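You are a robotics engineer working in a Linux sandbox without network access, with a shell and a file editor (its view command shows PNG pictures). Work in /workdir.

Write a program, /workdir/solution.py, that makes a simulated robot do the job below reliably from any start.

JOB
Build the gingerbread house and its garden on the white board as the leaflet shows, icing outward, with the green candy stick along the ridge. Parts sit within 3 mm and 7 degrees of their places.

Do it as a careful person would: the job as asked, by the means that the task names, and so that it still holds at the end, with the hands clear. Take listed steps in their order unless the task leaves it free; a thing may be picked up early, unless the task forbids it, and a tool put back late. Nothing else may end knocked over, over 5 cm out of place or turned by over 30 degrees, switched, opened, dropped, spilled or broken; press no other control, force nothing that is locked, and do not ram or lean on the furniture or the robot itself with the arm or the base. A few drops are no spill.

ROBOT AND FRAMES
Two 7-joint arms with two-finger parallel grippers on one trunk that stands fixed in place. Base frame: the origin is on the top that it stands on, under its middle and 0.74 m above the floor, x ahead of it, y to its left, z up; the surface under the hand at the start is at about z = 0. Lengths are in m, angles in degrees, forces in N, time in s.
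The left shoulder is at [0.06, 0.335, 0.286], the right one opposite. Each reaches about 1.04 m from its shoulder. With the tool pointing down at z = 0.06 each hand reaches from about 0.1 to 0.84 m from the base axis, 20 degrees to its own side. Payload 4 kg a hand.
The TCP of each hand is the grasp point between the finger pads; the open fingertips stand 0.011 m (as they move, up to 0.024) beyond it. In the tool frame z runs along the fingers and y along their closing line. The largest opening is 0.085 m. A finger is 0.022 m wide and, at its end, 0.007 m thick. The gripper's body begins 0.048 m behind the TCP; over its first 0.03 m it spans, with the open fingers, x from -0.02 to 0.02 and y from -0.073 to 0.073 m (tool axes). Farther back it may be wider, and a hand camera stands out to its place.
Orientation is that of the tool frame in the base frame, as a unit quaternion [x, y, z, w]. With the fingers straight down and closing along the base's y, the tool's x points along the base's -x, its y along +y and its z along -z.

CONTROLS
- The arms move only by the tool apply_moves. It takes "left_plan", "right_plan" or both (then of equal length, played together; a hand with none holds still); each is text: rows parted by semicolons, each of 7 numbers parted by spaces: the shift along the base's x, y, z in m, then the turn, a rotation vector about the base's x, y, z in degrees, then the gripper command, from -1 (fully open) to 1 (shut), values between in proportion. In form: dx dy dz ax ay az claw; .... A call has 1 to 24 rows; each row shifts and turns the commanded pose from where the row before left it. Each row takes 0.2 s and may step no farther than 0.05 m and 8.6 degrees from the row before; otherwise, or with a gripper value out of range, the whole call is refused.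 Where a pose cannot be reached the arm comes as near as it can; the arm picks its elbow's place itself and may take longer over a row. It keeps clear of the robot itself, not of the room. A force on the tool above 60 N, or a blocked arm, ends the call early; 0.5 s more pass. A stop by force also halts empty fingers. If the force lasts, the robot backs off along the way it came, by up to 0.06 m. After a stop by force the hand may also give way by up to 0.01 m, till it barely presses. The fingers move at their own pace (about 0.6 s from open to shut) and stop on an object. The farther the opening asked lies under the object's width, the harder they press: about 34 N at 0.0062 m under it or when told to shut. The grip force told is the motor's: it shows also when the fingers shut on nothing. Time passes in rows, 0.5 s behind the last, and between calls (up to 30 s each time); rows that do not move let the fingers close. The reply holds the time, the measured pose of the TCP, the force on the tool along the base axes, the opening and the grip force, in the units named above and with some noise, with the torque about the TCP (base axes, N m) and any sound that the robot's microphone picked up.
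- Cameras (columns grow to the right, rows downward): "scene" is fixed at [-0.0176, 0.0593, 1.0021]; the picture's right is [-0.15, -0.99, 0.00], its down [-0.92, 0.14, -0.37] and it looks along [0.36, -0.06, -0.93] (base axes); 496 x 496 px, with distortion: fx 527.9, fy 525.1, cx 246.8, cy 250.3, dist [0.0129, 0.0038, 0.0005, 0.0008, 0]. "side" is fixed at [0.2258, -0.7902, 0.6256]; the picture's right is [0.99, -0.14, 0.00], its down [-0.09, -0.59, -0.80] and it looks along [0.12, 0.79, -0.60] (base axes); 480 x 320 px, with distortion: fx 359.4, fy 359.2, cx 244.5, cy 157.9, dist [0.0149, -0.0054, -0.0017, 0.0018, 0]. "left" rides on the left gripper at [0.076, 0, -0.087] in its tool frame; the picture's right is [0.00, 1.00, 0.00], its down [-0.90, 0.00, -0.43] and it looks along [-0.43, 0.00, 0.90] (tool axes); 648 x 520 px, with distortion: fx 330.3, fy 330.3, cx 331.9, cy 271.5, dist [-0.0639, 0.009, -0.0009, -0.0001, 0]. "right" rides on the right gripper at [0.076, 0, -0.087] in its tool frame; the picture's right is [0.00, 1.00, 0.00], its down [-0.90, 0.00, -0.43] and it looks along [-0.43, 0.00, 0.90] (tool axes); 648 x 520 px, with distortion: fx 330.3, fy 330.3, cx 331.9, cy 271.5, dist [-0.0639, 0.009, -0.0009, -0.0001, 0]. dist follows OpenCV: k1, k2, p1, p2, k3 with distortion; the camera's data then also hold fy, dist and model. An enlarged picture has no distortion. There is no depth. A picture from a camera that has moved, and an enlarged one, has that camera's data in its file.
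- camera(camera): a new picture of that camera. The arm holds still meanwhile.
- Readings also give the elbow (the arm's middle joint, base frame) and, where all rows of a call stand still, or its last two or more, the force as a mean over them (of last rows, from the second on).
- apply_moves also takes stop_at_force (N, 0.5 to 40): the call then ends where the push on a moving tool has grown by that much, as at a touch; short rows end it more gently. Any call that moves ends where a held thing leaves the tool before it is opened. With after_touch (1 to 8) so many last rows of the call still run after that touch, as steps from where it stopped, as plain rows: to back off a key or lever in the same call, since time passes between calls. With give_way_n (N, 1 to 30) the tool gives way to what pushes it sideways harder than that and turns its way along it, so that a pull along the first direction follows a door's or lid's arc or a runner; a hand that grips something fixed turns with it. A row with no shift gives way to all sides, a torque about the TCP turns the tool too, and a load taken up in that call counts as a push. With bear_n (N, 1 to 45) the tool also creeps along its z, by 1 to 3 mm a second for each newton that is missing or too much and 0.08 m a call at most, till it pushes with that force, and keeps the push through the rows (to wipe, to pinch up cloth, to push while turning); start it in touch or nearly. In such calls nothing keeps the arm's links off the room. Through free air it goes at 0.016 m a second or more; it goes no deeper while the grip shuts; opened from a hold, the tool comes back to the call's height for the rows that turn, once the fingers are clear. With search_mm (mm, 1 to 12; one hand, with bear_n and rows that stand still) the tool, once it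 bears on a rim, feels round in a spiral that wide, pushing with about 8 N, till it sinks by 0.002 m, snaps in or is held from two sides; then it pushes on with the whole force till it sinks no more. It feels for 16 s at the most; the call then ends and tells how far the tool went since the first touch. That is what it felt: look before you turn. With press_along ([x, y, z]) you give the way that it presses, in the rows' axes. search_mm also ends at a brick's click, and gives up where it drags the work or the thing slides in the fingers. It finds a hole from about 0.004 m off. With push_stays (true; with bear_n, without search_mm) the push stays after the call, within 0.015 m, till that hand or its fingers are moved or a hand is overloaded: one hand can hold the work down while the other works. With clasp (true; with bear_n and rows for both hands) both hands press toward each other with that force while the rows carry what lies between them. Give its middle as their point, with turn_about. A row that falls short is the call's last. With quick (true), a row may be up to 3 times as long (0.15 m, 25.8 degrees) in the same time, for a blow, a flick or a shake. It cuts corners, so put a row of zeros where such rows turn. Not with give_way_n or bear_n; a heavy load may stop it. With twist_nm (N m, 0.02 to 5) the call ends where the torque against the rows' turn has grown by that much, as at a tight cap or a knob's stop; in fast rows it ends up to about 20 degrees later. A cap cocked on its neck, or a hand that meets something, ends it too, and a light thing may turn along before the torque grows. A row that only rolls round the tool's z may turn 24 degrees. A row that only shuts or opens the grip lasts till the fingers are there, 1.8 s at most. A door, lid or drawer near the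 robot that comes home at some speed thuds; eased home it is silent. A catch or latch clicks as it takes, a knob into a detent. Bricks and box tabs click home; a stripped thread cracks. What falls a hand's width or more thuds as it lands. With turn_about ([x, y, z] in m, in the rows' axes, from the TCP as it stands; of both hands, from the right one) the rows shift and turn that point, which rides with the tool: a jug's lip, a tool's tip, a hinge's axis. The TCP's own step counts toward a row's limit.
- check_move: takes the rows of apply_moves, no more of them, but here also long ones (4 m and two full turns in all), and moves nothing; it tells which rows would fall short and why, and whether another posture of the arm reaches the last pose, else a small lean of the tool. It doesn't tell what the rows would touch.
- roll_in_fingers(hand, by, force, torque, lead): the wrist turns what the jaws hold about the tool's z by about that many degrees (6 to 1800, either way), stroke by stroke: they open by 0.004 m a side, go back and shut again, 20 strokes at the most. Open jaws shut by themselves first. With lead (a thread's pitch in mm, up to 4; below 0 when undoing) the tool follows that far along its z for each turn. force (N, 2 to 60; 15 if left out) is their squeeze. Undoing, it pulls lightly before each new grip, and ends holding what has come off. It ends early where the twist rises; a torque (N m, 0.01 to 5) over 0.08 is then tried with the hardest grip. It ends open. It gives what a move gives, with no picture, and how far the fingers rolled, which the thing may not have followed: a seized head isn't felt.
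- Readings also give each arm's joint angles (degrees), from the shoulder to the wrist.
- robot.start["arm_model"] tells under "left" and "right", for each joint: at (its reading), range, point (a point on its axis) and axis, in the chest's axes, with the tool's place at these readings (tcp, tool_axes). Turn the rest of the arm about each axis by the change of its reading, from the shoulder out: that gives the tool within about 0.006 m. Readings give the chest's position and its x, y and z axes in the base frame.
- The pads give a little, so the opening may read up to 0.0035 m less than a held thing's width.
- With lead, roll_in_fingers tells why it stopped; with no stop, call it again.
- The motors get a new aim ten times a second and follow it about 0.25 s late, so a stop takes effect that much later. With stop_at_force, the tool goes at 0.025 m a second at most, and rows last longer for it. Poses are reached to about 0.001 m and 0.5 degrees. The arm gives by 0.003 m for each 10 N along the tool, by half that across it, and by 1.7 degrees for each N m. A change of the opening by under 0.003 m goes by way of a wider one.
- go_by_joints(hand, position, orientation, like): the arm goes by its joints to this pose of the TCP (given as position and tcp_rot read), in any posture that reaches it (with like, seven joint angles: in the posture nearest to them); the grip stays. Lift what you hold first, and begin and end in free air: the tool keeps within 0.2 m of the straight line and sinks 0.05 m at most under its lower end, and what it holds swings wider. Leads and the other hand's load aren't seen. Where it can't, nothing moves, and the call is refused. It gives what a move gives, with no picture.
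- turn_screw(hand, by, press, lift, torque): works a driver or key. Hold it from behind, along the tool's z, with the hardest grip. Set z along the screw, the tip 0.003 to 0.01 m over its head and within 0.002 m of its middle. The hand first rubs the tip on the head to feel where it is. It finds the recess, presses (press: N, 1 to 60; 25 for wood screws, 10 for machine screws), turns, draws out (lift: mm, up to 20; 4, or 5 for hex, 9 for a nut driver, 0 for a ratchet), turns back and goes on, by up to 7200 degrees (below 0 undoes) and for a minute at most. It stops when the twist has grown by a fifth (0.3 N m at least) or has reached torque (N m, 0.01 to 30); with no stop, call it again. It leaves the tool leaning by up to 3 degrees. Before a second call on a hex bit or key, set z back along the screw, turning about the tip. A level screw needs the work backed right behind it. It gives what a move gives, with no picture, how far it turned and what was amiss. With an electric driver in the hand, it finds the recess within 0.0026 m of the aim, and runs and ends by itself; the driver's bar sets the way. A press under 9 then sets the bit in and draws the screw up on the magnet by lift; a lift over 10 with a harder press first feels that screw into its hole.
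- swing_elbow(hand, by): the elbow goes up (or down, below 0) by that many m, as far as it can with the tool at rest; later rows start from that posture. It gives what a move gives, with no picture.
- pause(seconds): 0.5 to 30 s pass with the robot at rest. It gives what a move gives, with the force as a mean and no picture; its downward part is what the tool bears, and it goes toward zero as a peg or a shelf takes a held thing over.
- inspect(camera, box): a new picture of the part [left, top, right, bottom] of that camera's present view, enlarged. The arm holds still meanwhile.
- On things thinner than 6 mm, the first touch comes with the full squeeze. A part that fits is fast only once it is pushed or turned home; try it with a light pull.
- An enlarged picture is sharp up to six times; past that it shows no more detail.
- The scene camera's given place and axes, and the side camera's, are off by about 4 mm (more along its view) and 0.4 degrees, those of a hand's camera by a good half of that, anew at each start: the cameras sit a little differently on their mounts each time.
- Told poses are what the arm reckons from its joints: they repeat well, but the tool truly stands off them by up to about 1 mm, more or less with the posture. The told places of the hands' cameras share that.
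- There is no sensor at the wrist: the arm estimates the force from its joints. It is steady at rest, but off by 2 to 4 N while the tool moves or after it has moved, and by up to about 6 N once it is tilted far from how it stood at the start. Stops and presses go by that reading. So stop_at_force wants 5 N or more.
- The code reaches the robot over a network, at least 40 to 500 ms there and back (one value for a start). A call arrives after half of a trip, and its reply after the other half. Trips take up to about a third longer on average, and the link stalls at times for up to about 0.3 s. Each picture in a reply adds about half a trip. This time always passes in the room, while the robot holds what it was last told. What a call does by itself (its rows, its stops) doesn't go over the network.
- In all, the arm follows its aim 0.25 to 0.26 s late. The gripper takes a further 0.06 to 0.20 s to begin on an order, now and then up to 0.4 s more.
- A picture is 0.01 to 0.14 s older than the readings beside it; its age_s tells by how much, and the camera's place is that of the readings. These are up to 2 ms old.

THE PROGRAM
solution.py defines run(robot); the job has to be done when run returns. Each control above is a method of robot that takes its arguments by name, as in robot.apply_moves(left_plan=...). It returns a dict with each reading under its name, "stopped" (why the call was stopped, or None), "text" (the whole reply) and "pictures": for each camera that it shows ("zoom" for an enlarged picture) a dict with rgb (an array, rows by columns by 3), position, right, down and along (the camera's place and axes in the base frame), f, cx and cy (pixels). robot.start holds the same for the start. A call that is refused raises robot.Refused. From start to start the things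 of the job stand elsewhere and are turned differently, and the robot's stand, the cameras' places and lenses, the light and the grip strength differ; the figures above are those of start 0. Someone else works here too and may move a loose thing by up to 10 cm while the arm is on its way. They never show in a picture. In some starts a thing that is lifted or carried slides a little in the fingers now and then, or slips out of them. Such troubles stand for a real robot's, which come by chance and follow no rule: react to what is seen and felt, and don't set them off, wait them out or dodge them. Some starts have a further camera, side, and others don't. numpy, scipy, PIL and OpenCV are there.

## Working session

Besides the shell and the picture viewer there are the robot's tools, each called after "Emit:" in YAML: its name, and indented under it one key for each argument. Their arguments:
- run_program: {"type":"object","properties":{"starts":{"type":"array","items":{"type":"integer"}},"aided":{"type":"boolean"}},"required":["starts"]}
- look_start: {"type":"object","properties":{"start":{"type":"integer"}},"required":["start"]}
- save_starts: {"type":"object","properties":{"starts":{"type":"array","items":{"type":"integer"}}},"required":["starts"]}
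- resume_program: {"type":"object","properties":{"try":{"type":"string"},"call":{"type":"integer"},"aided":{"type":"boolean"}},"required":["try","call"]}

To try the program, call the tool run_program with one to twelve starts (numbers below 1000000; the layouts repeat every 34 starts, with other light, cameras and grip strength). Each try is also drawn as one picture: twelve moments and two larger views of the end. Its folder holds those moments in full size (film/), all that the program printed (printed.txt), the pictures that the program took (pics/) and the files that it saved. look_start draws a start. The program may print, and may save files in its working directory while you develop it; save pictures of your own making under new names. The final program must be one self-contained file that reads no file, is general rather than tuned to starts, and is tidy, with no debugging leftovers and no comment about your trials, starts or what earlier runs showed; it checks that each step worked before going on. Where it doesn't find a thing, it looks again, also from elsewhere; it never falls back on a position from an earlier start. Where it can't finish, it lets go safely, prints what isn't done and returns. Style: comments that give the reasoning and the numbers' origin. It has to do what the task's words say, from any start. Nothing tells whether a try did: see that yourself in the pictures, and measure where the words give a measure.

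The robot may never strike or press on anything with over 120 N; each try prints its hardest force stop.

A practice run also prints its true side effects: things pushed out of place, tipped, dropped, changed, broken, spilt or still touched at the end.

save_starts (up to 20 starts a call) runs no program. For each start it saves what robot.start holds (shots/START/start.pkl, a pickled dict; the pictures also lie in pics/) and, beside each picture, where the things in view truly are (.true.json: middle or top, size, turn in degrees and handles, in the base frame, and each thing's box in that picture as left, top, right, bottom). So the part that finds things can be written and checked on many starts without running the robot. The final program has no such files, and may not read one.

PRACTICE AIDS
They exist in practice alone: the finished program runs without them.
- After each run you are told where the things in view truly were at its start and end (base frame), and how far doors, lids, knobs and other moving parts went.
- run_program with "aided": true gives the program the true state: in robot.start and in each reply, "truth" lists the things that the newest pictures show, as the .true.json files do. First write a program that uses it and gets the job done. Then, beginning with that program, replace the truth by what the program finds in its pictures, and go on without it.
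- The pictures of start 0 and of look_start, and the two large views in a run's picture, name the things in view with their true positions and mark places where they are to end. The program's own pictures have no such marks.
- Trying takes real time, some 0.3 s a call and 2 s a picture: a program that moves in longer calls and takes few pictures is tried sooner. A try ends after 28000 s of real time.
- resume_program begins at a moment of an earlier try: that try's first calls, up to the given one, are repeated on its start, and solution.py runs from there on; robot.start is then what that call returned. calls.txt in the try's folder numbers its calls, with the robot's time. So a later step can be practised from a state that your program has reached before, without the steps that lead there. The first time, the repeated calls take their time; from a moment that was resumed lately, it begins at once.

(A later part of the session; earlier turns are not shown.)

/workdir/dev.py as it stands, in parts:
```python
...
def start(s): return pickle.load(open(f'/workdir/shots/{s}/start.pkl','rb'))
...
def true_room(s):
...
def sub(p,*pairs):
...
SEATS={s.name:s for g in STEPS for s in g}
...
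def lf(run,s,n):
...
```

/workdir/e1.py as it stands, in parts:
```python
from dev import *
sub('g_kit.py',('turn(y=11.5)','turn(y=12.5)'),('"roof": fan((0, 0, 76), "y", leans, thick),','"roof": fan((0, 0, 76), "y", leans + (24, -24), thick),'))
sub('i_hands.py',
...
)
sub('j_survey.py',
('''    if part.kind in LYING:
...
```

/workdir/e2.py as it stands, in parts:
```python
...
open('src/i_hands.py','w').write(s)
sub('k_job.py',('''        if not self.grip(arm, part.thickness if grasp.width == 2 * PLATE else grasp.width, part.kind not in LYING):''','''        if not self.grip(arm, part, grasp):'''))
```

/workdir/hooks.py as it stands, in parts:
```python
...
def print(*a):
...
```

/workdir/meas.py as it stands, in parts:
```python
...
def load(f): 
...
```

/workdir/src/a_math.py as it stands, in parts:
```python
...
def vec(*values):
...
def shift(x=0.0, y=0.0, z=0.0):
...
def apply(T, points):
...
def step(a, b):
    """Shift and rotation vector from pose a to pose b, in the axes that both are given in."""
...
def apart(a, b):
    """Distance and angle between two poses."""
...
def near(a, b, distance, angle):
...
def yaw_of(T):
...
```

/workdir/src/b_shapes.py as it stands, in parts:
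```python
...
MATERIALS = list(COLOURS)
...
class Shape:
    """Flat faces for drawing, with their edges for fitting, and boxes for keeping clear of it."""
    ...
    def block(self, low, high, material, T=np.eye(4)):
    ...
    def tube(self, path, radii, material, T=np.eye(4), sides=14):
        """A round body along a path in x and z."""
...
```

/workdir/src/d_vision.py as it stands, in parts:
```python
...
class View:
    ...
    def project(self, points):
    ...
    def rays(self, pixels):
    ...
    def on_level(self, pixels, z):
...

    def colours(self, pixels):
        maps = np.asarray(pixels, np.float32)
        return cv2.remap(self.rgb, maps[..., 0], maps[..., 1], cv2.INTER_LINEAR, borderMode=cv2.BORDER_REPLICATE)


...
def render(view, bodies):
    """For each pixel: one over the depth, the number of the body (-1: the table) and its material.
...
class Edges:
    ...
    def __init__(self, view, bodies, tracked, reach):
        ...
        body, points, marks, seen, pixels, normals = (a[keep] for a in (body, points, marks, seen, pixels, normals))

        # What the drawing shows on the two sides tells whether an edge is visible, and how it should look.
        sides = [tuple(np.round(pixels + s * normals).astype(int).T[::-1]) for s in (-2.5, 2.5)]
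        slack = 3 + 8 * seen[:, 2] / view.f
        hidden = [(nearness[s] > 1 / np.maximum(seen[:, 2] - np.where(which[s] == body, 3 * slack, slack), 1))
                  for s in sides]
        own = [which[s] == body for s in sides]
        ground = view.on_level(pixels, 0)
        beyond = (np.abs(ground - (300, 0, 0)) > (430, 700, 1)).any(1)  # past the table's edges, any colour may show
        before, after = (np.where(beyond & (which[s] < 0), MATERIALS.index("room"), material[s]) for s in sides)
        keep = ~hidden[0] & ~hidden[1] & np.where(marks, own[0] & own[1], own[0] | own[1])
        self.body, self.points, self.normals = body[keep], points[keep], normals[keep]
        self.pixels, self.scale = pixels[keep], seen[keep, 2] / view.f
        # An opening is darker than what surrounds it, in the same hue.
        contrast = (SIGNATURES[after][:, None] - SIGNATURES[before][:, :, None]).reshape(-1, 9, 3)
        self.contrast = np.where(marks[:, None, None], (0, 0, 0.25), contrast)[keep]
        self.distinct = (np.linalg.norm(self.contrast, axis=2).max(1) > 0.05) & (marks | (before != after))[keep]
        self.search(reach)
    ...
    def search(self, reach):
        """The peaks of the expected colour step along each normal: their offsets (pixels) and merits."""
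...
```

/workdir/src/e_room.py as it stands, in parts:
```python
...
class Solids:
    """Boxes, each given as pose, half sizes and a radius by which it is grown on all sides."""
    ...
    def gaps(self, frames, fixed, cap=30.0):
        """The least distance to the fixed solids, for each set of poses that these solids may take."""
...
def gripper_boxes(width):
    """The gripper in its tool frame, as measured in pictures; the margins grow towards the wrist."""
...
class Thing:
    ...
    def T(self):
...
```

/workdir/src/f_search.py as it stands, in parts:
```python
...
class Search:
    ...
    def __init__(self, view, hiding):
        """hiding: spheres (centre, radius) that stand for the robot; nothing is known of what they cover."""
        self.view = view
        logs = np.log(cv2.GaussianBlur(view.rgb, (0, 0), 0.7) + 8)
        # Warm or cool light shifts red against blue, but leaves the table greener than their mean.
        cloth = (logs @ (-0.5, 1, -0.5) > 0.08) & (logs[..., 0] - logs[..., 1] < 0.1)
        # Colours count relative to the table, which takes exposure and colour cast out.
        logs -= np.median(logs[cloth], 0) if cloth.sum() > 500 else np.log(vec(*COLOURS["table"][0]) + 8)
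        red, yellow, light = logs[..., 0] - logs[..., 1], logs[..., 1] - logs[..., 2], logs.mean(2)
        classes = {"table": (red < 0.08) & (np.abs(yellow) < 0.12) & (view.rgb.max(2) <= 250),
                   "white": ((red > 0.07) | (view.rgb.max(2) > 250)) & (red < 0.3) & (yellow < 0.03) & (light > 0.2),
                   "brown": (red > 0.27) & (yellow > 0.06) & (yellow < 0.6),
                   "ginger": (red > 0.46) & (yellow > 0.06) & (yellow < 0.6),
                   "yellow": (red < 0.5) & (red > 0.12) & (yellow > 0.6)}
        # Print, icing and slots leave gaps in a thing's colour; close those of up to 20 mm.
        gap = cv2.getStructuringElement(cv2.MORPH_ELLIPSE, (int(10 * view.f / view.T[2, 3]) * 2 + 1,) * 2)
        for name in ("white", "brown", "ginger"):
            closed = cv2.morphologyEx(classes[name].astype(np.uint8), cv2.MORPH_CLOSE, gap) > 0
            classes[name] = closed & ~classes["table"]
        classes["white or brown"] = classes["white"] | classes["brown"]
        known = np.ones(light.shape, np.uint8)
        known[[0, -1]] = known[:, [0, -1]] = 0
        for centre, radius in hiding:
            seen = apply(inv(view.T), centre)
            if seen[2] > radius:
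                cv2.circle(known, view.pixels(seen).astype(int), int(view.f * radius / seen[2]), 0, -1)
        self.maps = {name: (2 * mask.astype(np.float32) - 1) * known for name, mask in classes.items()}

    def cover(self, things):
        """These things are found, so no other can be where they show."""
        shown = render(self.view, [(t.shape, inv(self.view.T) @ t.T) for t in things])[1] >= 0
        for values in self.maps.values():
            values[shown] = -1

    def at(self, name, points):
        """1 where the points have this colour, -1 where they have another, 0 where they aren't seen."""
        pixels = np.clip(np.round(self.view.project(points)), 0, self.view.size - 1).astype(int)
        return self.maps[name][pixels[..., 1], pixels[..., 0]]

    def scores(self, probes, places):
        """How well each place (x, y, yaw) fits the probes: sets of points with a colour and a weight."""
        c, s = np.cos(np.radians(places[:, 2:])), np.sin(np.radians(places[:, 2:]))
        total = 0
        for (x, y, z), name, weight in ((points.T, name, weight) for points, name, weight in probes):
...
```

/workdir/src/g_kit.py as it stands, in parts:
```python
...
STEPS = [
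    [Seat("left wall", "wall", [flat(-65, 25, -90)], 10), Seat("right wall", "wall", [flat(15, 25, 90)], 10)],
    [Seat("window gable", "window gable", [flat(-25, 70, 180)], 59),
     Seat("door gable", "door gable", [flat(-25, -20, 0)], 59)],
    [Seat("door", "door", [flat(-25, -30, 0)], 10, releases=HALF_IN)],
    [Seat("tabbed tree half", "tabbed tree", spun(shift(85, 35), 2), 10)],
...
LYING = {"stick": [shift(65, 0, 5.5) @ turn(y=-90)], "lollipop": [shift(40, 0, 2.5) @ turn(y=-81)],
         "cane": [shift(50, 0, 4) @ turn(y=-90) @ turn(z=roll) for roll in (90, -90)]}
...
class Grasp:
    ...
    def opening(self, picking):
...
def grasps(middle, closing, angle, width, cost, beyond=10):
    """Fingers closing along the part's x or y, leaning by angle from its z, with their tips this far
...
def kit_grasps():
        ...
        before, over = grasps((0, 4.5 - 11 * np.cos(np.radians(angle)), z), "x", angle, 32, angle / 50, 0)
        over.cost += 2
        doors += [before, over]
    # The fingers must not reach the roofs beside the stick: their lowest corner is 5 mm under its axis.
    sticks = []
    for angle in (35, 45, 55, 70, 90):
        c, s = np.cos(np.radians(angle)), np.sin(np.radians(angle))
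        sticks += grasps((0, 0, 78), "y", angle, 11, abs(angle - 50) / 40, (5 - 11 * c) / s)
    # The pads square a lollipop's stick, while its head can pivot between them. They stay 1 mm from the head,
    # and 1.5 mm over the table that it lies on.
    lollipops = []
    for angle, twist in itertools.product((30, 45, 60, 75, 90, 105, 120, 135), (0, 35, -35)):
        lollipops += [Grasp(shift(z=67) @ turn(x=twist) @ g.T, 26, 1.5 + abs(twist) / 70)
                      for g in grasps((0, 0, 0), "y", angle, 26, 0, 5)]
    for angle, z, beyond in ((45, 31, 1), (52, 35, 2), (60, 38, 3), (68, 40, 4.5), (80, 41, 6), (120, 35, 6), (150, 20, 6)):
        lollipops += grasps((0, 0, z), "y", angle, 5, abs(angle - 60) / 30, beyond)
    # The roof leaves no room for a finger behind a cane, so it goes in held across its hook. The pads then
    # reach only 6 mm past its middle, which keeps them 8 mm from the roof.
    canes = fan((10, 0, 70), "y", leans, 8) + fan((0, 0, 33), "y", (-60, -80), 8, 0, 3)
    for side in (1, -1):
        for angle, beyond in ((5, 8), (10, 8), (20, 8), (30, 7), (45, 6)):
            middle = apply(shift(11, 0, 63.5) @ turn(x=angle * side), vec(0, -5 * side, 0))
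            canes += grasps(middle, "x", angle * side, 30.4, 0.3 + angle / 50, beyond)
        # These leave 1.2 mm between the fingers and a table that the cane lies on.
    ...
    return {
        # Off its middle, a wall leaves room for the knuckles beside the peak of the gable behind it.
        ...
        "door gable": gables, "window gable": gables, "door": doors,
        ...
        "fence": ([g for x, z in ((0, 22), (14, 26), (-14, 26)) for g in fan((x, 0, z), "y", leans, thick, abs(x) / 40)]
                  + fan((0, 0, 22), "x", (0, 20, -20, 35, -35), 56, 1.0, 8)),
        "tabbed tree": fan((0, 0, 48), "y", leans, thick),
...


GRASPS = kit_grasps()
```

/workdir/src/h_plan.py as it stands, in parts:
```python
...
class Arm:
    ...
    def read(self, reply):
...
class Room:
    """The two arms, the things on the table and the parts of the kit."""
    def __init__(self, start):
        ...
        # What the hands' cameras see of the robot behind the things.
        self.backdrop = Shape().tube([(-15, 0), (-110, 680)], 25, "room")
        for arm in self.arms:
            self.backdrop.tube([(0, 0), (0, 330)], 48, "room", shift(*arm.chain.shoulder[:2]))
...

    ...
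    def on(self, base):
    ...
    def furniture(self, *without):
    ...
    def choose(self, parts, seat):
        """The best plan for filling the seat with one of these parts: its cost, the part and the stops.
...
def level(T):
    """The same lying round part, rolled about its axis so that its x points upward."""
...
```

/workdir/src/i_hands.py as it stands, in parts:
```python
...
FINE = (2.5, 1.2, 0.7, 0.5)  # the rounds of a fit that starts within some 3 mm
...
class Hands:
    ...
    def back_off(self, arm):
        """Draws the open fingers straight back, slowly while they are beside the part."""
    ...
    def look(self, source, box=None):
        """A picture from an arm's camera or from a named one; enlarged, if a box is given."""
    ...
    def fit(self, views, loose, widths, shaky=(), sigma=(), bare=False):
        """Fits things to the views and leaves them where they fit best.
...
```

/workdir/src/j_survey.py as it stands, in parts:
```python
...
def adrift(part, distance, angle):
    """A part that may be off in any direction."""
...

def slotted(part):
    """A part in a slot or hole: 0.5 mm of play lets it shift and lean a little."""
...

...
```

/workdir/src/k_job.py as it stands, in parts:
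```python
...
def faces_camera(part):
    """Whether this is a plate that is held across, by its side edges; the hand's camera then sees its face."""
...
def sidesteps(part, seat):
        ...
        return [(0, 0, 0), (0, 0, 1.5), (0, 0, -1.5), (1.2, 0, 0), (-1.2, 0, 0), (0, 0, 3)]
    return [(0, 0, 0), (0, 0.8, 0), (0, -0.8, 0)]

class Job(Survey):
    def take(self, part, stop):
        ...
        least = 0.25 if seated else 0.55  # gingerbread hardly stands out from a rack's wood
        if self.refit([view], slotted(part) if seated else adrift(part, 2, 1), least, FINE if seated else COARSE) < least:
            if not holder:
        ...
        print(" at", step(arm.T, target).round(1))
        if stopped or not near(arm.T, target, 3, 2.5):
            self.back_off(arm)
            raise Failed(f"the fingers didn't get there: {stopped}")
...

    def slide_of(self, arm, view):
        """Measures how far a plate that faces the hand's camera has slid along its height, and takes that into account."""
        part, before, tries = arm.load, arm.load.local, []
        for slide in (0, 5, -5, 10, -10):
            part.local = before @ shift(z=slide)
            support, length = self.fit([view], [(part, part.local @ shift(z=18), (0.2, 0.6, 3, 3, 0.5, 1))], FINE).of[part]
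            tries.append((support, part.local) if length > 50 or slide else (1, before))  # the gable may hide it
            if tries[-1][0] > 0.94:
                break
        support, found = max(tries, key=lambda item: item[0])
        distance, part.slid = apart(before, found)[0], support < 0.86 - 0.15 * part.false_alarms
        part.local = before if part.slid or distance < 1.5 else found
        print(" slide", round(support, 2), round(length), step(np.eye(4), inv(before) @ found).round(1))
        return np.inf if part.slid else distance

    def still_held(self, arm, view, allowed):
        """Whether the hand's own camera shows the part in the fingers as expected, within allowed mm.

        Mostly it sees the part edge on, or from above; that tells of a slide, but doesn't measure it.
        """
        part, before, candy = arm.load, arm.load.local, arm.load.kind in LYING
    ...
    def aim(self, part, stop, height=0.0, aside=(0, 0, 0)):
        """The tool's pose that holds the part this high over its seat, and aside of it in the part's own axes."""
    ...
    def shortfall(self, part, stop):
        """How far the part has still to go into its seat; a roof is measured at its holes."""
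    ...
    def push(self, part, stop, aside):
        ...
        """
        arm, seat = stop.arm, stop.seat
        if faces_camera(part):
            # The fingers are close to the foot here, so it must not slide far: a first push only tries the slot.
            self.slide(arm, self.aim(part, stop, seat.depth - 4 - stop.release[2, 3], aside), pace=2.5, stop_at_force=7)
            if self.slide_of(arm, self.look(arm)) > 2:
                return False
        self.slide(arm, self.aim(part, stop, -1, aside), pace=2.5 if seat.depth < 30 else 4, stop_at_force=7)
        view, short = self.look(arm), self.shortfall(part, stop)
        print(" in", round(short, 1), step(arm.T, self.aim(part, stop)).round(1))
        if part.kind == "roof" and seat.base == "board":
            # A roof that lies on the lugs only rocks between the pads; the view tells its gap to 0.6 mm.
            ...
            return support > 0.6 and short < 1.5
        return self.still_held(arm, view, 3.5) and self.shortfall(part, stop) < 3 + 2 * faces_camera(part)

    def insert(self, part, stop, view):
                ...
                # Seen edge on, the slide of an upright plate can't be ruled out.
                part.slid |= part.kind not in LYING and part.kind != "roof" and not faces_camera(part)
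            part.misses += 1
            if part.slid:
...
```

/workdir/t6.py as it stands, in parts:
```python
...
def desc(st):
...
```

```bash
cd /workdir; export OMP_NUM_THREADS=1; cat > e3.py <<'EOF'
from dev import *
s=open('src/k_job.py').read()
a,b=s.index('    def slide_of('),s.index('    def still_held')
s=s[:a]+'''    def slide_of(self, arm, view):
        """Measures how far a plate that faces the hand's camera has slid along its height, and takes that into account.

        The view errs by up to 1.5 mm and 2.5 degrees, and doesn't tell the plate's distance.
        """
        part, before, tries = arm.load, arm.load.local, []
        for slide in (0, 5, -5, 10, -10):
            part.local = before @ shift(z=slide)
            support, length = self.fit([view], [(part, part.local @ shift(z=18), (0.2, 0.02, 3, 3, 0.5, 1))], FINE).of[part]
            tries.append((support, part.local) if length > 50 else (0.85 * (slide == 0), before))  # the house may hide it
            if tries[-1][0] > 0.94:
                break
        support, found = max(tries, key=lambda item: item[0])
        _, _, slide, lean, _, _ = step(np.eye(4), inv(before) @ found)
        part.slid = support < 0.8 - 0.15 * part.false_alarms
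        part.local = before if part.slid else found if abs(lean) > 3 else before @ shift(z=slide * (abs(slide) > 2))
        print(" slide", round(support, 2), round(length), step(np.eye(4), inv(before) @ found).round(1))
        return np.inf if part.slid else apart(before, part.local)[0]

'''+s[b:]
open('src/k_job.py','w').write(s)
sub('k_job.py',('''        arm, seat = stop.arm, stop.seat
        if faces_camera(part):
            # The fingers are close to the foot here, so it must not slide far: a first push only tries the slot.
            self.slide(arm, self.aim(part, stop, seat.depth - 4 - stop.release[2, 3], aside), pace=2.5, stop_at_force=7)
            if self.slide_of(arm, self.look(arm)) > 2:
                return False
''','''        arm, seat = stop.arm, stop.seat
        enough = max(seat.depth - 9, 3) if part.kind in LYING else 3  # from this near, it drops home when it is let go
        if faces_camera(part):
            # The fingers are close to the foot here, so it must not slide far: a first push only tries the slot.
            guided = seat.depth - stop.release[2, 3]
            enough = guided - 3.5
            self.slide(arm, self.aim(part, stop, guided - 5.5, aside), pace=2.5, stop_at_force=7)
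            if self.slide_of(arm, self.look(arm)) > 2 and self.shortfall(part, stop) > enough:
                return False
'''),('''self.shortfall(part, stop) < 3 + 2 * faces_camera(part)''','''self.shortfall(part, stop) < enough'''),
('''                part.slid |= part.kind not in LYING and part.kind != "roof" and not faces_camera(part)
''','''                part.slid = not faces_camera(part) and (part.slid or part.kind not in LYING and part.kind != "roof")
'''),
('''    return [(0, 0, 0), (0, 0.8, 0), (0, -0.8, 0)]''','''    return [(0, y, 0) for y in (0, 0.9, -0.9, 1.8, -1.8)]'''),
('''        if stopped or not near(arm.T, target, 3, 2.5):
            self.back_off(arm)''','''        if not near(arm.T, target, 3, 2.5):
            self.back_off(arm)'''),
('''slotted(part) if seated else adrift(part, 2, 1), least''','''slotted(part) if seated else adrift(part, 2, 1) if holder else resting(part, 2, 1), least'''))
sub('j_survey.py',('''def slotted(part):''','''def resting(part, distance, angle):
    """A part that lies on something: it may be off along that, but not into it."""
    return part, shift(*apply(part.local, part.shape.middle)), (distance, distance, 0.4, 0.5, 0.5, angle)


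def slotted(part):'''))
sub('g_kit.py',('''56, 1.0, 8))''','''56, 1.8, 8))'''))
EOF
python e3.py; cat > t72.py <<'EOF'
from dev import *
from t6 import desc
allg=GRASPS['lollipop']
for s in map(int,sys.argv[1:]):
    room=true_room(s); board=room.things['board']; line=f'{s}:'
    used=set()
    for g in STEPS:
        for seat in g:
            if seat.kind=='lollipop': continue
            p=next(p for p in room.parts if p.kind==seat.kind and not p.done); p.local=seat.poses[0]; p.base=board; p.seat=seat; p.done=True
    ps=[p for p in room.parts if p.kind=='lollipop']
    if not ps: print(s,'none'); continue
    line+=' %s tilt %.0f'%(ps[0].T[:3,3].round(),np.degrees(np.arccos(ps[0].T[2,2])))
    for G in (allg,[g for g in allg if g.width>20]):
        GRASPS['lollipop']=G; t=time.time()
        try:
            c,part,stops=room.choose(ps,SEATS['lollipop']); line+=f' | {c:.1f} w{stops[0].grasp.width} '+','.join(desc(x) for x in stops[1::2])
        except Failed: line+=' | !!'
        line+=' %.0fs'%(time.time()-t)
    print(line,flush=True)
EOF
python t72.py $(seq 0 16) > a.txt 2>&1 & python t72.py $(seq 17 33) > b.txt 2>&1; wait; cat a.txt b.txt
```

```text
0: [ 383. -358.    2.] tilt 81 | 3.5 w26 lLy78h 2s | 3.5 w26 lLy78h 2s
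1: [458. -79.   2.] tilt 81 | 2.1 w5 lLy60 1s | 2.6 w26 lLy75h 1s
2: [ 303. -382.    2.] tilt 81 | 2.4 w5 lLy60 1s | 2.7 w26 lLy60h 1s
3: [ 37. 150.   2.] tilt 81 | 2.3 w5 lRy60 1s | 2.8 w26 lRy75h 1s
4: [ 187. -233.    2.] tilt 81 | 3.6 w5 lLy60 1s | 4.3 w26 lLy60h 4s
5: [  53. -449.    2.] tilt 81 | 4.9 w26 lRy45h 3s | 4.9 w26 lRy45h 3s
6: [ 97. -76.   2.] tilt 81 | 2.9 w26 lLy45h 1s | 2.9 w26 lLy45h 1s
7: [ 524. -185.    2.] tilt 81 | 2.4 w5 lRy68 1s | 2.6 w26 lRy75h 1s
8: [  82. -156.    2.] tilt 81 | 5.5 w26 lLy75h,lRy60 11s | 6.3 w26 lLy60h 15s
9: [132.  54.   2.] tilt 81 | 3.1 w26 lLy45h 0s | 3.1 w26 lLy45h 0s
10: [ 423. -107.    2.] tilt 81 | 2.8 w26 lRy45h 1s | 2.8 w26 lRy45h 1s
11: [ 280. -520.    2.] tilt 81 | 4.7 w26 lRy55h 4s | 4.7 w26 lRy55h 4s
12: [118.  86.   2.] tilt 81 | 3.3 w26 lRy75h 1s | 3.3 w26 lRy75h 1s
13: [ 186. -234.    2.] tilt 81 | 3.7 w26 lLy78h 1s | 3.7 w26 lLy78h 1s
14: [ 230. -357.    2.] tilt 81 | 2.3 w5 lRy52 1s | 2.6 w26 lRy45h 0s
15: [  62. -257.    2.] tilt 81 | 3.0 w26 lLy45h 0s | 3.0 w26 lLy45h 0s
16: [71. 30.  3.] tilt 81 | 2.2 w5 lRy52 0s | 2.8 w26 lLy45h 0s
17: [ 177. -514.    2.] tilt 81 | 4.3 w5 lRy45 3s | 4.7 w26 lRy78h 3s
18: [ 409. -489.    3.] tilt 81 | 1.4 w5 lRy60 1s | 2.4 w26 lRy60h 1s
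19: [ 405. -497.    2.] tilt 81 | 3.3 w26 lRy78h 1s | 3.3 w26 lRy78h 1s
20: [ 229. -124.    2.] tilt 81 | 2.8 w5 lLy60 1s | 3.0 w26 lLy75h 1s
21: [132. -62.   2.] tilt 81 | 3.3 w26 lLy75h 2s | 3.3 w26 lLy75h 2s
22: [  -7. -179.    2.] tilt 81 | 3.0 w26 lRy45h 1s | 3.0 w26 lRy45h 1s
23: [ 99. -58.   2.] tilt 81 | 4.3 w26 lLy75h 3s | 4.3 w26 lLy75h 3s
24: [ 478. -562.    2.] tilt 81 | 2.2 w5 lRy60 1s | 2.5 w26 lRy75h 1s
25: [ 372. -102.    2.] tilt 81 | 2.8 w5 lLy52 1s | 3.7 w26 lRy78h 1s
26: [ 397. -352.  102.] tilt 180 | 6.1 w26 lLy120h,lRy60 4s | 6.4 w26 lRy135h,lRy45h 3s
27: [153. -75.   2.] tilt 81 | 4.1 w26 lRy66h 4s | 4.1 w26 lRy66h 3s
28: [ 499. -419.    2.] tilt 81 | 2.1 w5 lRy60 0s | !! 0s
29: [ 408. -171.    2.] tilt 81 | 3.3 w5 lRy68 1s | 3.5 w26 lRy75h 1s
30: [ 376. -355.    2.] tilt 81 | 1.9 w5 lRy60 1s | 2.5 w26 lRy75h 1s
31: [ 479. -154.    2.] tilt 81 | 2.0 w5 lRy60 1s | 2.5 w26 lRy75h 1s
32: [194.  94.   2.] tilt 81 | 2.5 w5 lRy68 1s | 2.7 w26 lRy75h 1s
33: [  69. -111.    2.] tilt 81 | 4.5 w26 lLy75h 4s | 4.5 w26 lLy75h 4s
```

```bash
cd /workdir; export OMP_NUM_THREADS=1; python - <<'EOF'
from dev import *
room=true_room(28); p=[p for p in room.parts if p.kind=='lollipop'][0]
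for k,t in room.things.items(): print(k,t.T[:3,3].round(),round(yaw_of(t.T)), apply(inv(t.T)@p.T,vec((0,0,0),(0,0,67))).round())
G=[g for g in GRASPS['lollipop'] if g.width>20]
fixed=Solids(room.furniture(p))
for g in G[::2]:
    T=level(p.T)@g.T; S=Solids(gripper_boxes(g.opening(True))); S2=Solids(gripper_boxes(g.width+6))
    print(g.T[:3,2].round(2),S.gaps(T@S.T,fixed).round(1),S2.gaps(T@S2.T,fixed).round(1),end='; ')
EOF
```

```text
board [ 293. -102.   20.] -93 [[306. 222. -18.]
 [361. 185.  -8.]]
large rack [257. 183.  22.] -84 [[624. 177. -20.]
 [672. 132. -10.]]
small rack [ 303. -408.   22.] -84 [[ 32. 193. -20.]
 [ 80. 148. -10.]]
leaflet [ 514. -124.    0.] -98 [[294.  25.   2.]
 [352.  -7.  12.]]
[-0.5   0.   -0.87] [-14.3] [-14.7]; [-0.5   0.5  -0.71] [-16.3] [-16.3]; [-0.5  -0.5  -0.71] [-16.3] [-16.3]; [-0.71  0.   -0.71] [-12.5] [-12.9]; [-0.71  0.41 -0.58] [-7.7] [-7.7]; [-0.71 -0.41 -0.58] [-13.1] [-13.1]; [-0.87  0.   -0.5 ] [-12.5] [-10.9]; [-0.87  0.29 -0.41] [-8.] [-8.2]; [-0.87 -0.29 -0.41] [-13.7] [-13.7]; [-0.97  0.   -0.26] [-11.9] [-10.]; [-0.97  0.15 -0.21] [-8.7] [-9.3]; [-0.97 -0.15 -0.21] [-4.9] [-4.3]; [-1.  0. -0.] [-11.7] [-10.]; [-1.  0. -0.] [-10.5] [-9.4]; [-1. -0. -0.] [-3.1] [-2.6]; [-0.97  0.    0.26] [-12.1] [-11.1]; [-0.97 -0.15  0.21] [-11.9] [-9.4]; [-0.97  0.15  0.21] [-2.6] [-2.3]; [-0.87  0.    0.5 ] [-25.] [-25.]; [-0.87 -0.29  0.41] [-12.] [-11.]; [-0.87  0.29  0.41] [-30.1] [-30.1]; [-0.71  0.    0.71] [-71.4] [-71.4]; [-0.71 -0.41  0.58] [-12.2] [-12.8]; [-0.71  0.41  0.58] [-48.9] [-48.9]; 
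```

```bash
cd /workdir; export OMP_NUM_THREADS=1; python - <<'EOF'
from dev import *
sub('g_kit.py',('''        lollipops += grasps((0, 0, z), "y", angle, 5, abs(angle - 60) / 30, beyond)''','''        lollipops += grasps((0, 0, z), "y", angle, 5, 4 + abs(angle - 60) / 30, beyond)'''),
('''    # The pads square a lollipop's stick, while its head can pivot between them. They stay 1 mm from the head,
    # and 1.5 mm over the table that it lies on.
''','''    # A lollipop's thin stick gets the full squeeze, which can crack it, so the head is taken where there is room.
    # The fingers stay 1.5 mm over the table that it lies on.
'''))
EOF
for r in 032_start104 032_start110 032_start113 032_start116 032_start122 030_start112 030_start113 030_start114 029_start104 029_start101 029_start105 029_start107; do echo $r $(grep "can't be found" runs/$r/out.txt | head -2 | cut -c1-60); done
```

```text
032_start104 240 498 f133 !! door: it can't be found
032_start110 175 302 f75 !! door: it can't be found
032_start113 443 740 f156 !! left cane: it can't be found
032_start116 343 594 f129 !! left fence: it can't be found
032_start122 208 404 f98 !! door: it can't be found
030_start112 417 754 f155 !! right cane: it can't be found
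030_start113 303 506 f95 !! candy stick: it can't be found
030_start114 210 391 f65 !! door: it can't be found
029_start104 268 552 f99 !! left roof: it can't be found
029_start101 140 274 f44 !! door: it can't be found
029_start105 147 293 f52 !! door: it can't be found
029_start107 168 374 f56 !! door: it can't be found
```

```bash
cd /workdir; export OMP_NUM_THREADS=1; cat > t73.py <<'EOF'
from dev import *
cases=[(32,104,133),(32,110,75),(32,113,156),(32,116,129),(32,122,98),(30,112,155),(30,113,95),(30,114,65),(29,104,99),(29,101,44),(29,105,52),(29,107,56)]
ims=[]
for r,s,n in cases:
    try:
        H,views,loose,w,rest=lf(r,s,n); v=views[0]
        print(r,s,n,v.source if isinstance(v.source,str) else 'hand',v.size,round(v.f))
        im=v.rgb[:,:,::-1].astype(np.uint8).copy(); im=cv2.resize(im,(350,350)); cv2.putText(im,f'{r}/{s}',(5,18),0,.6,(0,255,255),2); ims.append(im)
    except Exception as e: print(r,s,repr(e)); ims.append(np.zeros((350,350,3),np.uint8))
cv2.imwrite('m.png',np.vstack([np.hstack(ims[k:k+4]) for k in (0,4,8)]))
EOF
python t73.py
```

```text
32 104 133 scene [496. 496.] 1051
32 110 75 scene [496. 496.] 1436
32 113 156 scene [496. 496.] 1065
32 116 129 scene [496. 496.] 1029
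32 122 98 scene [496. 496.] 1412
30 112 155 scene [496. 496.] 1054
30 113 95 scene [496. 496.] 1070
30 114 65 scene [496. 496.] 1027
29 104 99 scene [496. 496.] 1089
29 101 44 scene [496. 496.] 1009
29 105 52 scene [496. 496.] 1015
29 107 56 scene [496. 496.] 976
```

View /workdir/m.png

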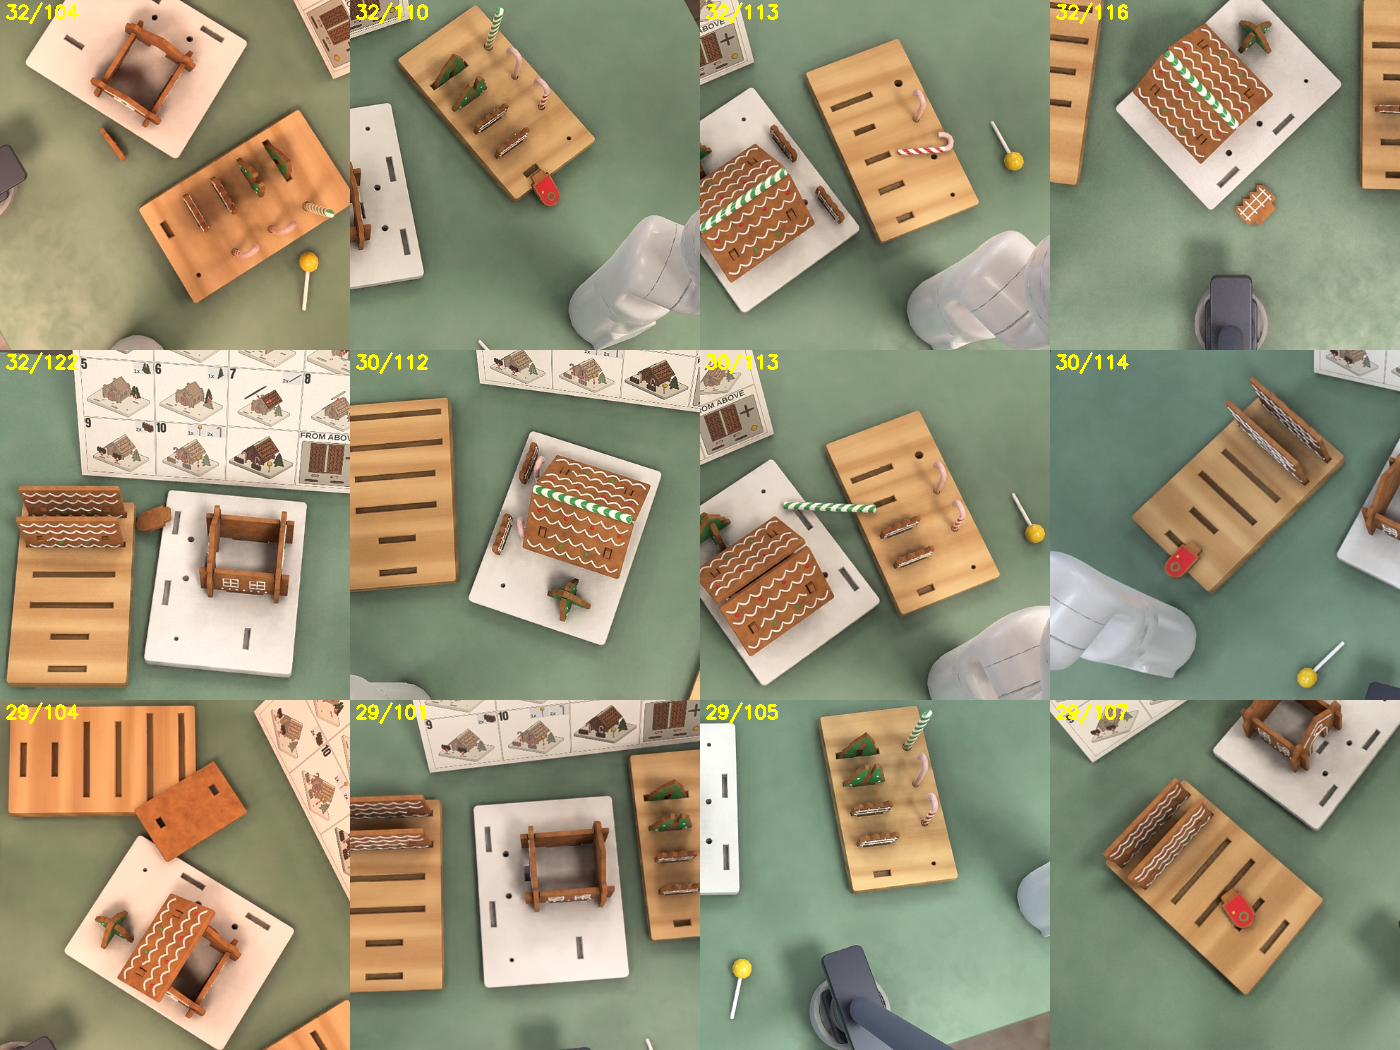

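```bash
cd /workdir; export OMP_NUM_THREADS=1; cat > e4.py <<'EOF'
from dev import *
sub('d_vision.py',('''        ground = view.on_level(pixels, 0)
        beyond = (np.abs(ground - (300, 0, 0)) > (430, 700, 1)).any(1)  # past the table's edges, any colour may show
''','''        beyond = ~view.on_table(pixels)  # past the table's edges, any colour may show
'''),('''    def colours(self, pixels):''','''    def on_table(self, pixels):
        return (np.abs(self.on_level(pixels, 0) - (300, 0, 0)) < (430, 700, 1)).all(-1)

    def colours(self, pixels):'''))
sub('f_search.py',('''        self.maps = {name: (2 * mask.astype(np.float32) - 1) * known for name, mask in classes.items()}
''','''        self.maps = {name: (2 * mask.astype(np.float32) - 1) * known for name, mask in classes.items()}
        self.hues, self.known, self.gap = np.dstack([red, yellow]), known, gap

    def compare(self, bodies):
        """Adds the map "strange": where the bare table, board or racks should show, but another hue does."""
        view = self.view
        material = render(view, [(shape, inv(view.T) @ T) for shape, T in bodies])[2]
        known = self.known * view.on_table(np.indices(material.shape)[::-1].transpose(1, 2, 0))
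        seen, strange = np.zeros_like(known), np.zeros_like(known)
        for name in ("table", "board", "wood"):
            # The drawing is true to 2.5 mm. Most of each is as drawn, so the picture itself tells its hue.
            bare = cv2.erode(known * (material == MATERIALS.index(name)), np.ones((len(self.gap) // 8 * 2 + 1,) * 2)) > 0
            if bare.any():
                seen[bare] = 1
                strange[bare] = np.linalg.norm(self.hues[bare] - np.median(self.hues[bare], 0), axis=1) > 0.16
        self.maps["strange"] = (2.0 * strange - 1) * seen
'''))
EOF
python e4.py; cat > t73.py <<'EOF'
from dev import *
cases=[(32,104,133),(32,110,75),(32,113,156),(32,116,129),(32,122,98),(30,112,155),(30,113,95),(30,114,65),(29,104,99),(29,101,44),(29,105,52),(29,107,56)]
ims=[]
for r,s,n in cases:
        H,views,loose,w,rest=lf(r,s,n); v=views[0]
        S=H.search(v); S.compare([(t.shape,t.T) for t in H.room.known()])
        m=S.maps['strange']; im=v.rgb[:,:,::-1].astype(np.uint8).copy(); im[m==0]//=3; im[m>0]=(255,0,255)
        im=cv2.resize(im,(350,350),interpolation=cv2.INTER_AREA); cv2.putText(im,f'{r}/{s}',(5,18),0,.6,(0,255,255),2); ims.append(im)
cv2.imwrite('m.png',np.vstack([np.hstack(ims[k:k+4]) for k in (0,4,8)]))
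EOF
python t73.py
```

```text
(no output)
```

View /workdir/m.png

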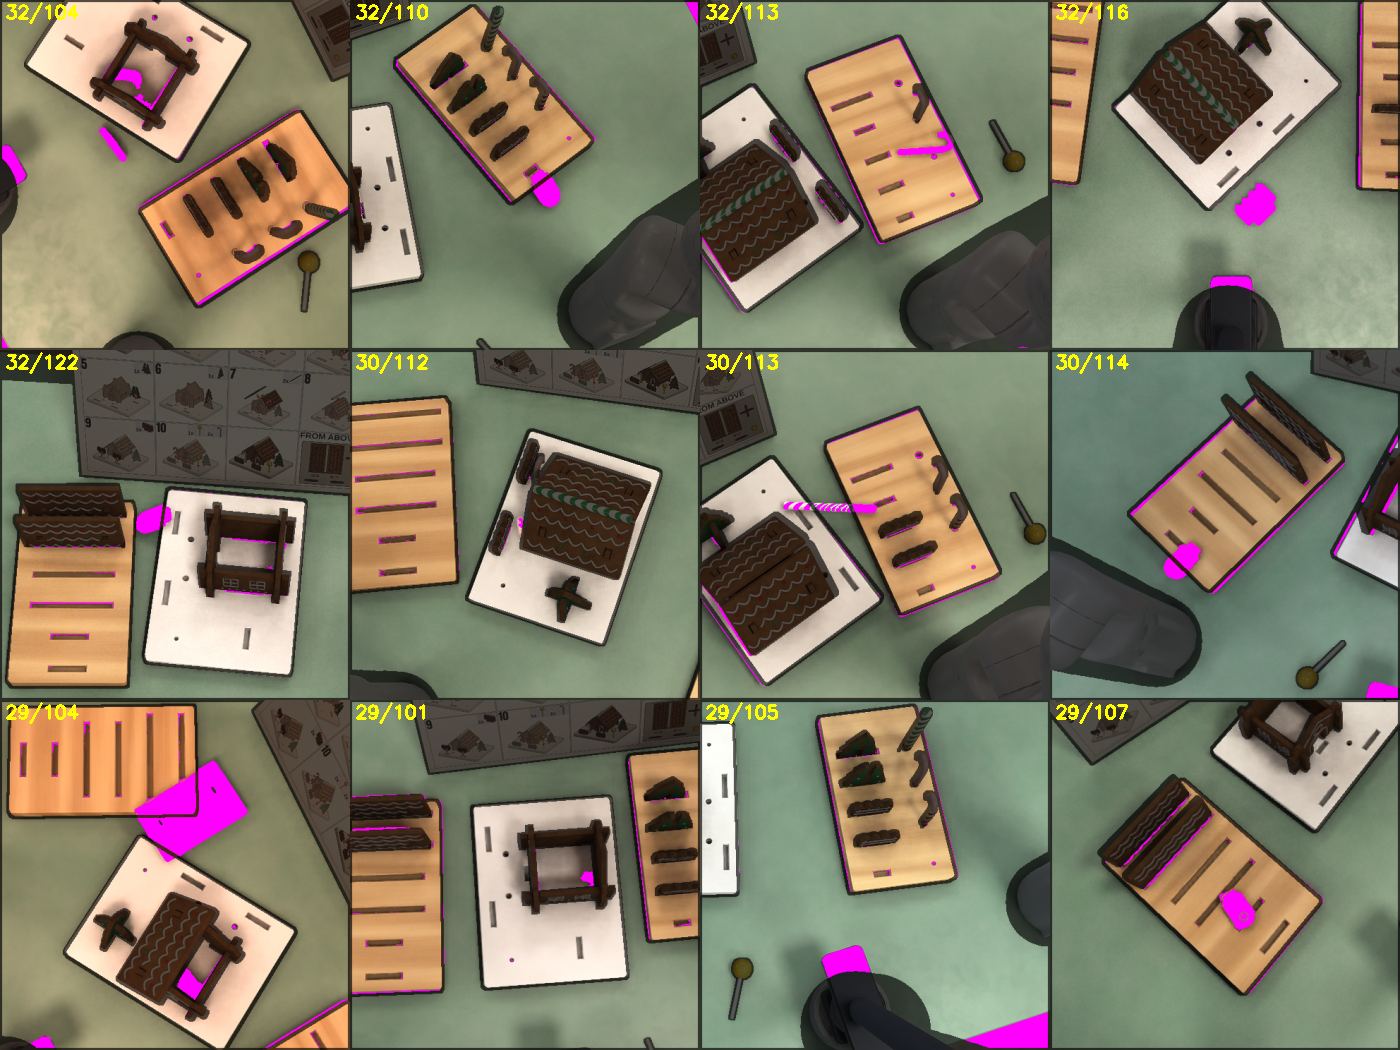

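```bash
cd /workdir; export OMP_NUM_THREADS=1; cat > e5.py <<'EOF'
from dev import *
s=open('src/f_search.py').read()
a,b=s.index('    def compare('),s.index('    def cover(')
s=s[:a]+s[b:]
s=s.replace("self.hues, self.known, self.gap = np.dstack([red, yellow]), known, gap","self.hues, self.known = np.dstack([red, yellow]), known")
s+='''

class Strays:
    """What a picture shows in place of the bare table, board or racks: the patches of another hue."""

    def __init__(self, search, bodies):
        self.view = view = search.view
        nearness, _, material = render(view, [(shape, inv(view.T) @ T) for shape, T in bodies])
        pixels = np.indices(material.shape)[::-1].transpose(1, 2, 0)
        # The sides of board and racks are shaded and tinted by the table; only their tops count.
        top = (nearness == 0) | (view.T[2, 3] + view.rays(pixels)[..., 2] / nearness.clip(1e-6) > 19)
        known = search.known * view.on_table(pixels) * top
        disc = cv2.getStructuringElement(cv2.MORPH_ELLIPSE, (max(round(2 * view.f / view.T[2, 3]), 1) * 2 + 1,) * 2)
        seen, strange = np.zeros_like(known), np.zeros_like(known)
        for name in ("table", "board", "wood"):
            # The drawing is true to 2 mm. Most of each is as drawn, so the picture itself tells its hue.
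            bare = cv2.erode(known * (material == MATERIALS.index(name)), disc) > 0
            if bare.any():
                seen[bare] = 1
                strange[bare] = np.linalg.norm(search.hues[bare] - np.median(search.hues[bare], 0), axis=1) > 0.16
        strange = cv2.morphologyEx(strange, cv2.MORPH_CLOSE, disc)
        self.outside = cv2.distanceTransform(seen * (1 - strange), cv2.DIST_L2, 3)
        self.patches = cv2.morphologyEx(strange, cv2.MORPH_OPEN, disc)
        self.rims = pixels[(cv2.dilate(self.patches, np.ones((3, 3))) > 0) & (self.outside > 0)]
        self.joined = cv2.morphologyEx(self.patches, cv2.MORPH_CLOSE, disc, iterations=3)

    def places(self, shape):
        """Where patches lie that may be the shape, or a piece of it."""
        _, _, stats, middles = cv2.connectedComponentsWithStats(self.joined)
        places = self.view.on_level(middles[1:], 15)
        areas = stats[1:, cv2.CC_STAT_AREA] * (apply(inv(self.view.T), places)[:, 2] / self.view.f) ** 2
        return places[(areas > 80) & (areas < 4 * shape.radius ** 2)]

    def misfits(self, points, centre, radius):
        """For sets of points on a shape's edges: how far (mm) they lie off the patches near centre, and those off them."""
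        view = self.view
        scale = apply(inv(view.T), centre)[2] / view.f
        pixels = view.project(points).astype(np.float32)
        x, y = np.clip(pixels.round(), 0, view.size - 1).astype(int).transpose(2, 0, 1)
        misfits = (scale * self.outside[y, x]).clip(0, 10).mean(1)
        rims = self.rims[scale * np.linalg.norm(self.rims - view.project(centre), axis=1) < radius].astype(np.float32)
        if not len(rims):
            return misfits + 5
        squares = ((pixels[:, :, None] - rims[::len(rims) // 30 + 1]) ** 2).sum(3).min(1)
        return misfits + (scale * np.sqrt(squares) - 1.5).clip(0, 8).mean(1)


def silhouettes(strays, shape, centre):
    """Poses of a shape near centre that match the patches of all these pictures, with their misfits, the best first.

    The poses begin at random; the better ones are varied less and less, each on its own so that they stay diverse.
    """
    random = np.random.default_rng(0)
    ends = np.cumsum(np.linalg.norm(shape.edges[:, 1] - shape.edges[:, 0], axis=1))
    edges = shape.edges[np.searchsorted(ends, np.linspace(0, ends[-1], 90, endpoint=False))]
    points = edges[:, 0] + random.random((90, 1)) * (edges[:, 1] - edges[:, 0]) - shape.middle
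    poses = np.tile(shift(*centre), (1, 1, 1))
    for keep, tries, spread in ((200, 2000, 8), (120, 8, 0.8), (80, 10, 0.6), (50, 14, 0.4), (30, 20, 0.3),
                                (20, 25, 0.2), (12, 35, 0.12), (12, 35, 0.08), (12, 35, 0.05)):
        poses = np.repeat(poses, tries, 0)
        noise = random.normal(size=(len(poses), 6)) * (np.arange(len(poses)) % tries > 0)[:, None]
        poses[:, :3, :3] = Rotation.from_rotvec(0.4 * spread * noise[:, 3:]).as_matrix() @ poses[:, :3, :3]
        poses[:, :3, 3] += 12 * min(spread, 1) * noise[:, :3]
        placed = points @ poses[:, :3, :3].transpose(0, 2, 1) + poses[:, None, :3, 3]
        lowest = placed[..., 2].min(1)  # it lies on the table, or on something at most 22 mm high
        misfits = (np.mean([s.misfits(placed, centre, shape.radius + 15) for s in strays], 0)
                   + (np.abs(lowest - 11) - 12).clip(0) / 8)
        best = misfits.reshape(-1, tries).argmin(1) + np.arange(0, len(poses), tries) if spread < 1 else np.arange(tries)
        best = best[misfits[best].argsort()[:keep]]
        poses, misfits = poses[best], misfits[best]
    return misfits, poses @ shift(*-shape.middle)
'''
open('src/f_search.py','w').write(s)
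sub('h_plan.py',('''        self.backdrop = Shape().tube([(-15, 0), (-110, 680)], 25, "room")
''','''        self.backdrop = Shape().tube([(-15, 0), (-110, 680)], 25, "room").block((-70, -27, 0), (73, 27, 105), "room")
'''))
EOF
python e5.py; cat > t74.py <<'EOF'
from dev import *
cases=[(32,104,133),(32,110,75),(32,113,156),(32,116,129),(32,122,98),(30,112,155),(30,113,95),(30,114,65),(29,104,99),(29,101,44),(29,105,52),(29,107,56)]
ims=[]
for r,s,n in cases:
        H,views,loose,w,rest=lf(r,s,n); v=views[0]; H.room.backdrop=Room(start(s%34)).backdrop
        part=[p for p in H.room.parts if p.lost][0]; t=time.time()
        S=Strays(H.search(v),[(t.shape,t.T) for t in H.room.known()]+[(H.room.backdrop,np.eye(4))])
        im=v.rgb[:,:,::-1].astype(np.uint8).copy(); im[S.patches>0]=im[S.patches>0]//2+np.uint8((127,0,127)); im=cv2.resize(im,None,fx=2,fy=2)
        res=[]
        for c in S.places(part.shape):
            m,P=silhouettes([S],part.shape,c); res.append((m[0],c,P[0]))
        res.sort(key=lambda x:x[0]); print(r,s,part.kind,part.T[:3,3].round(),'%.1fs'%(time.time()-t),[(round(float(m),1),c[:2].round().tolist()) for m,c,_ in res])
        c=v.project(res[0][1]) if res else (248,248)
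        for m,_,T in res[:1]:
            for a,b in v.project(apply(T,part.shape.edges)): cv2.line(im,tuple((2*a).round().astype(int)),tuple((2*b).round().astype(int)),(0,255,255),1)
        im=cv2.getRectSubPix(im,(350,350),(2*float(c[0]),2*float(c[1]))); cv2.putText(im,f'{r}/{s}',(5,18),0,.6,(0,255,255),2); ims.append(im)
cv2.imwrite('m.png',np.vstack([np.hstack(ims[k:k+4]) for k in (0,4,8)]))
EOF
python t74.py
```

```text
32 104 door [ 245. -128.  137.] 4.2s [(0.0, [-80.0, -200.0]), (0.5, [190.0, -44.0]), (0.6, [369.0, -290.0]), (1.8, [260.0, -15.0]), (2.1, [261.0, 26.0]), (2.2, [252.0, -291.0])]
32 110 door [ 278. -313.   21.] 1.6s [(0.1, [432.0, -652.0]), (0.6, [246.0, -327.0])]
32 113 cane [ 264. -324.   67.] 1.0s [(1.5, [270.0, -409.0])]
32 116 fence [197.   5.  20.] 0.9s [(0.8, [155.0, -39.0])]
32 122 door [499. 114.  53.] 0.9s [(0.5, [502.0, 146.0])]
30 112 cane [343. 196.  41.] 0.1s []
30 113 stick [ 305. -309.   94.] 1.0s [(1.0, [349.0, -263.0])]
30 114 door [235. 294. 302.] 1.7s [(0.1, [228.0, 416.0]), (0.5, [169.0, 330.0])]
29 104 roof [333. 135. 298.] 1.5s [(1.8, [267.0, -9.0]), (2.2, [399.0, 202.0])]
29 101 door [316.  25.  18.] 0.8s [(0.2, [300.0, -62.0])]
29 105 door [ 165. -111.   31.] 1.0s [(1.2, [-96.0, -208.0])]
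29 107 door [284. 144.  58.] 0.9s [(0.6, [235.0, 161.0])]
```

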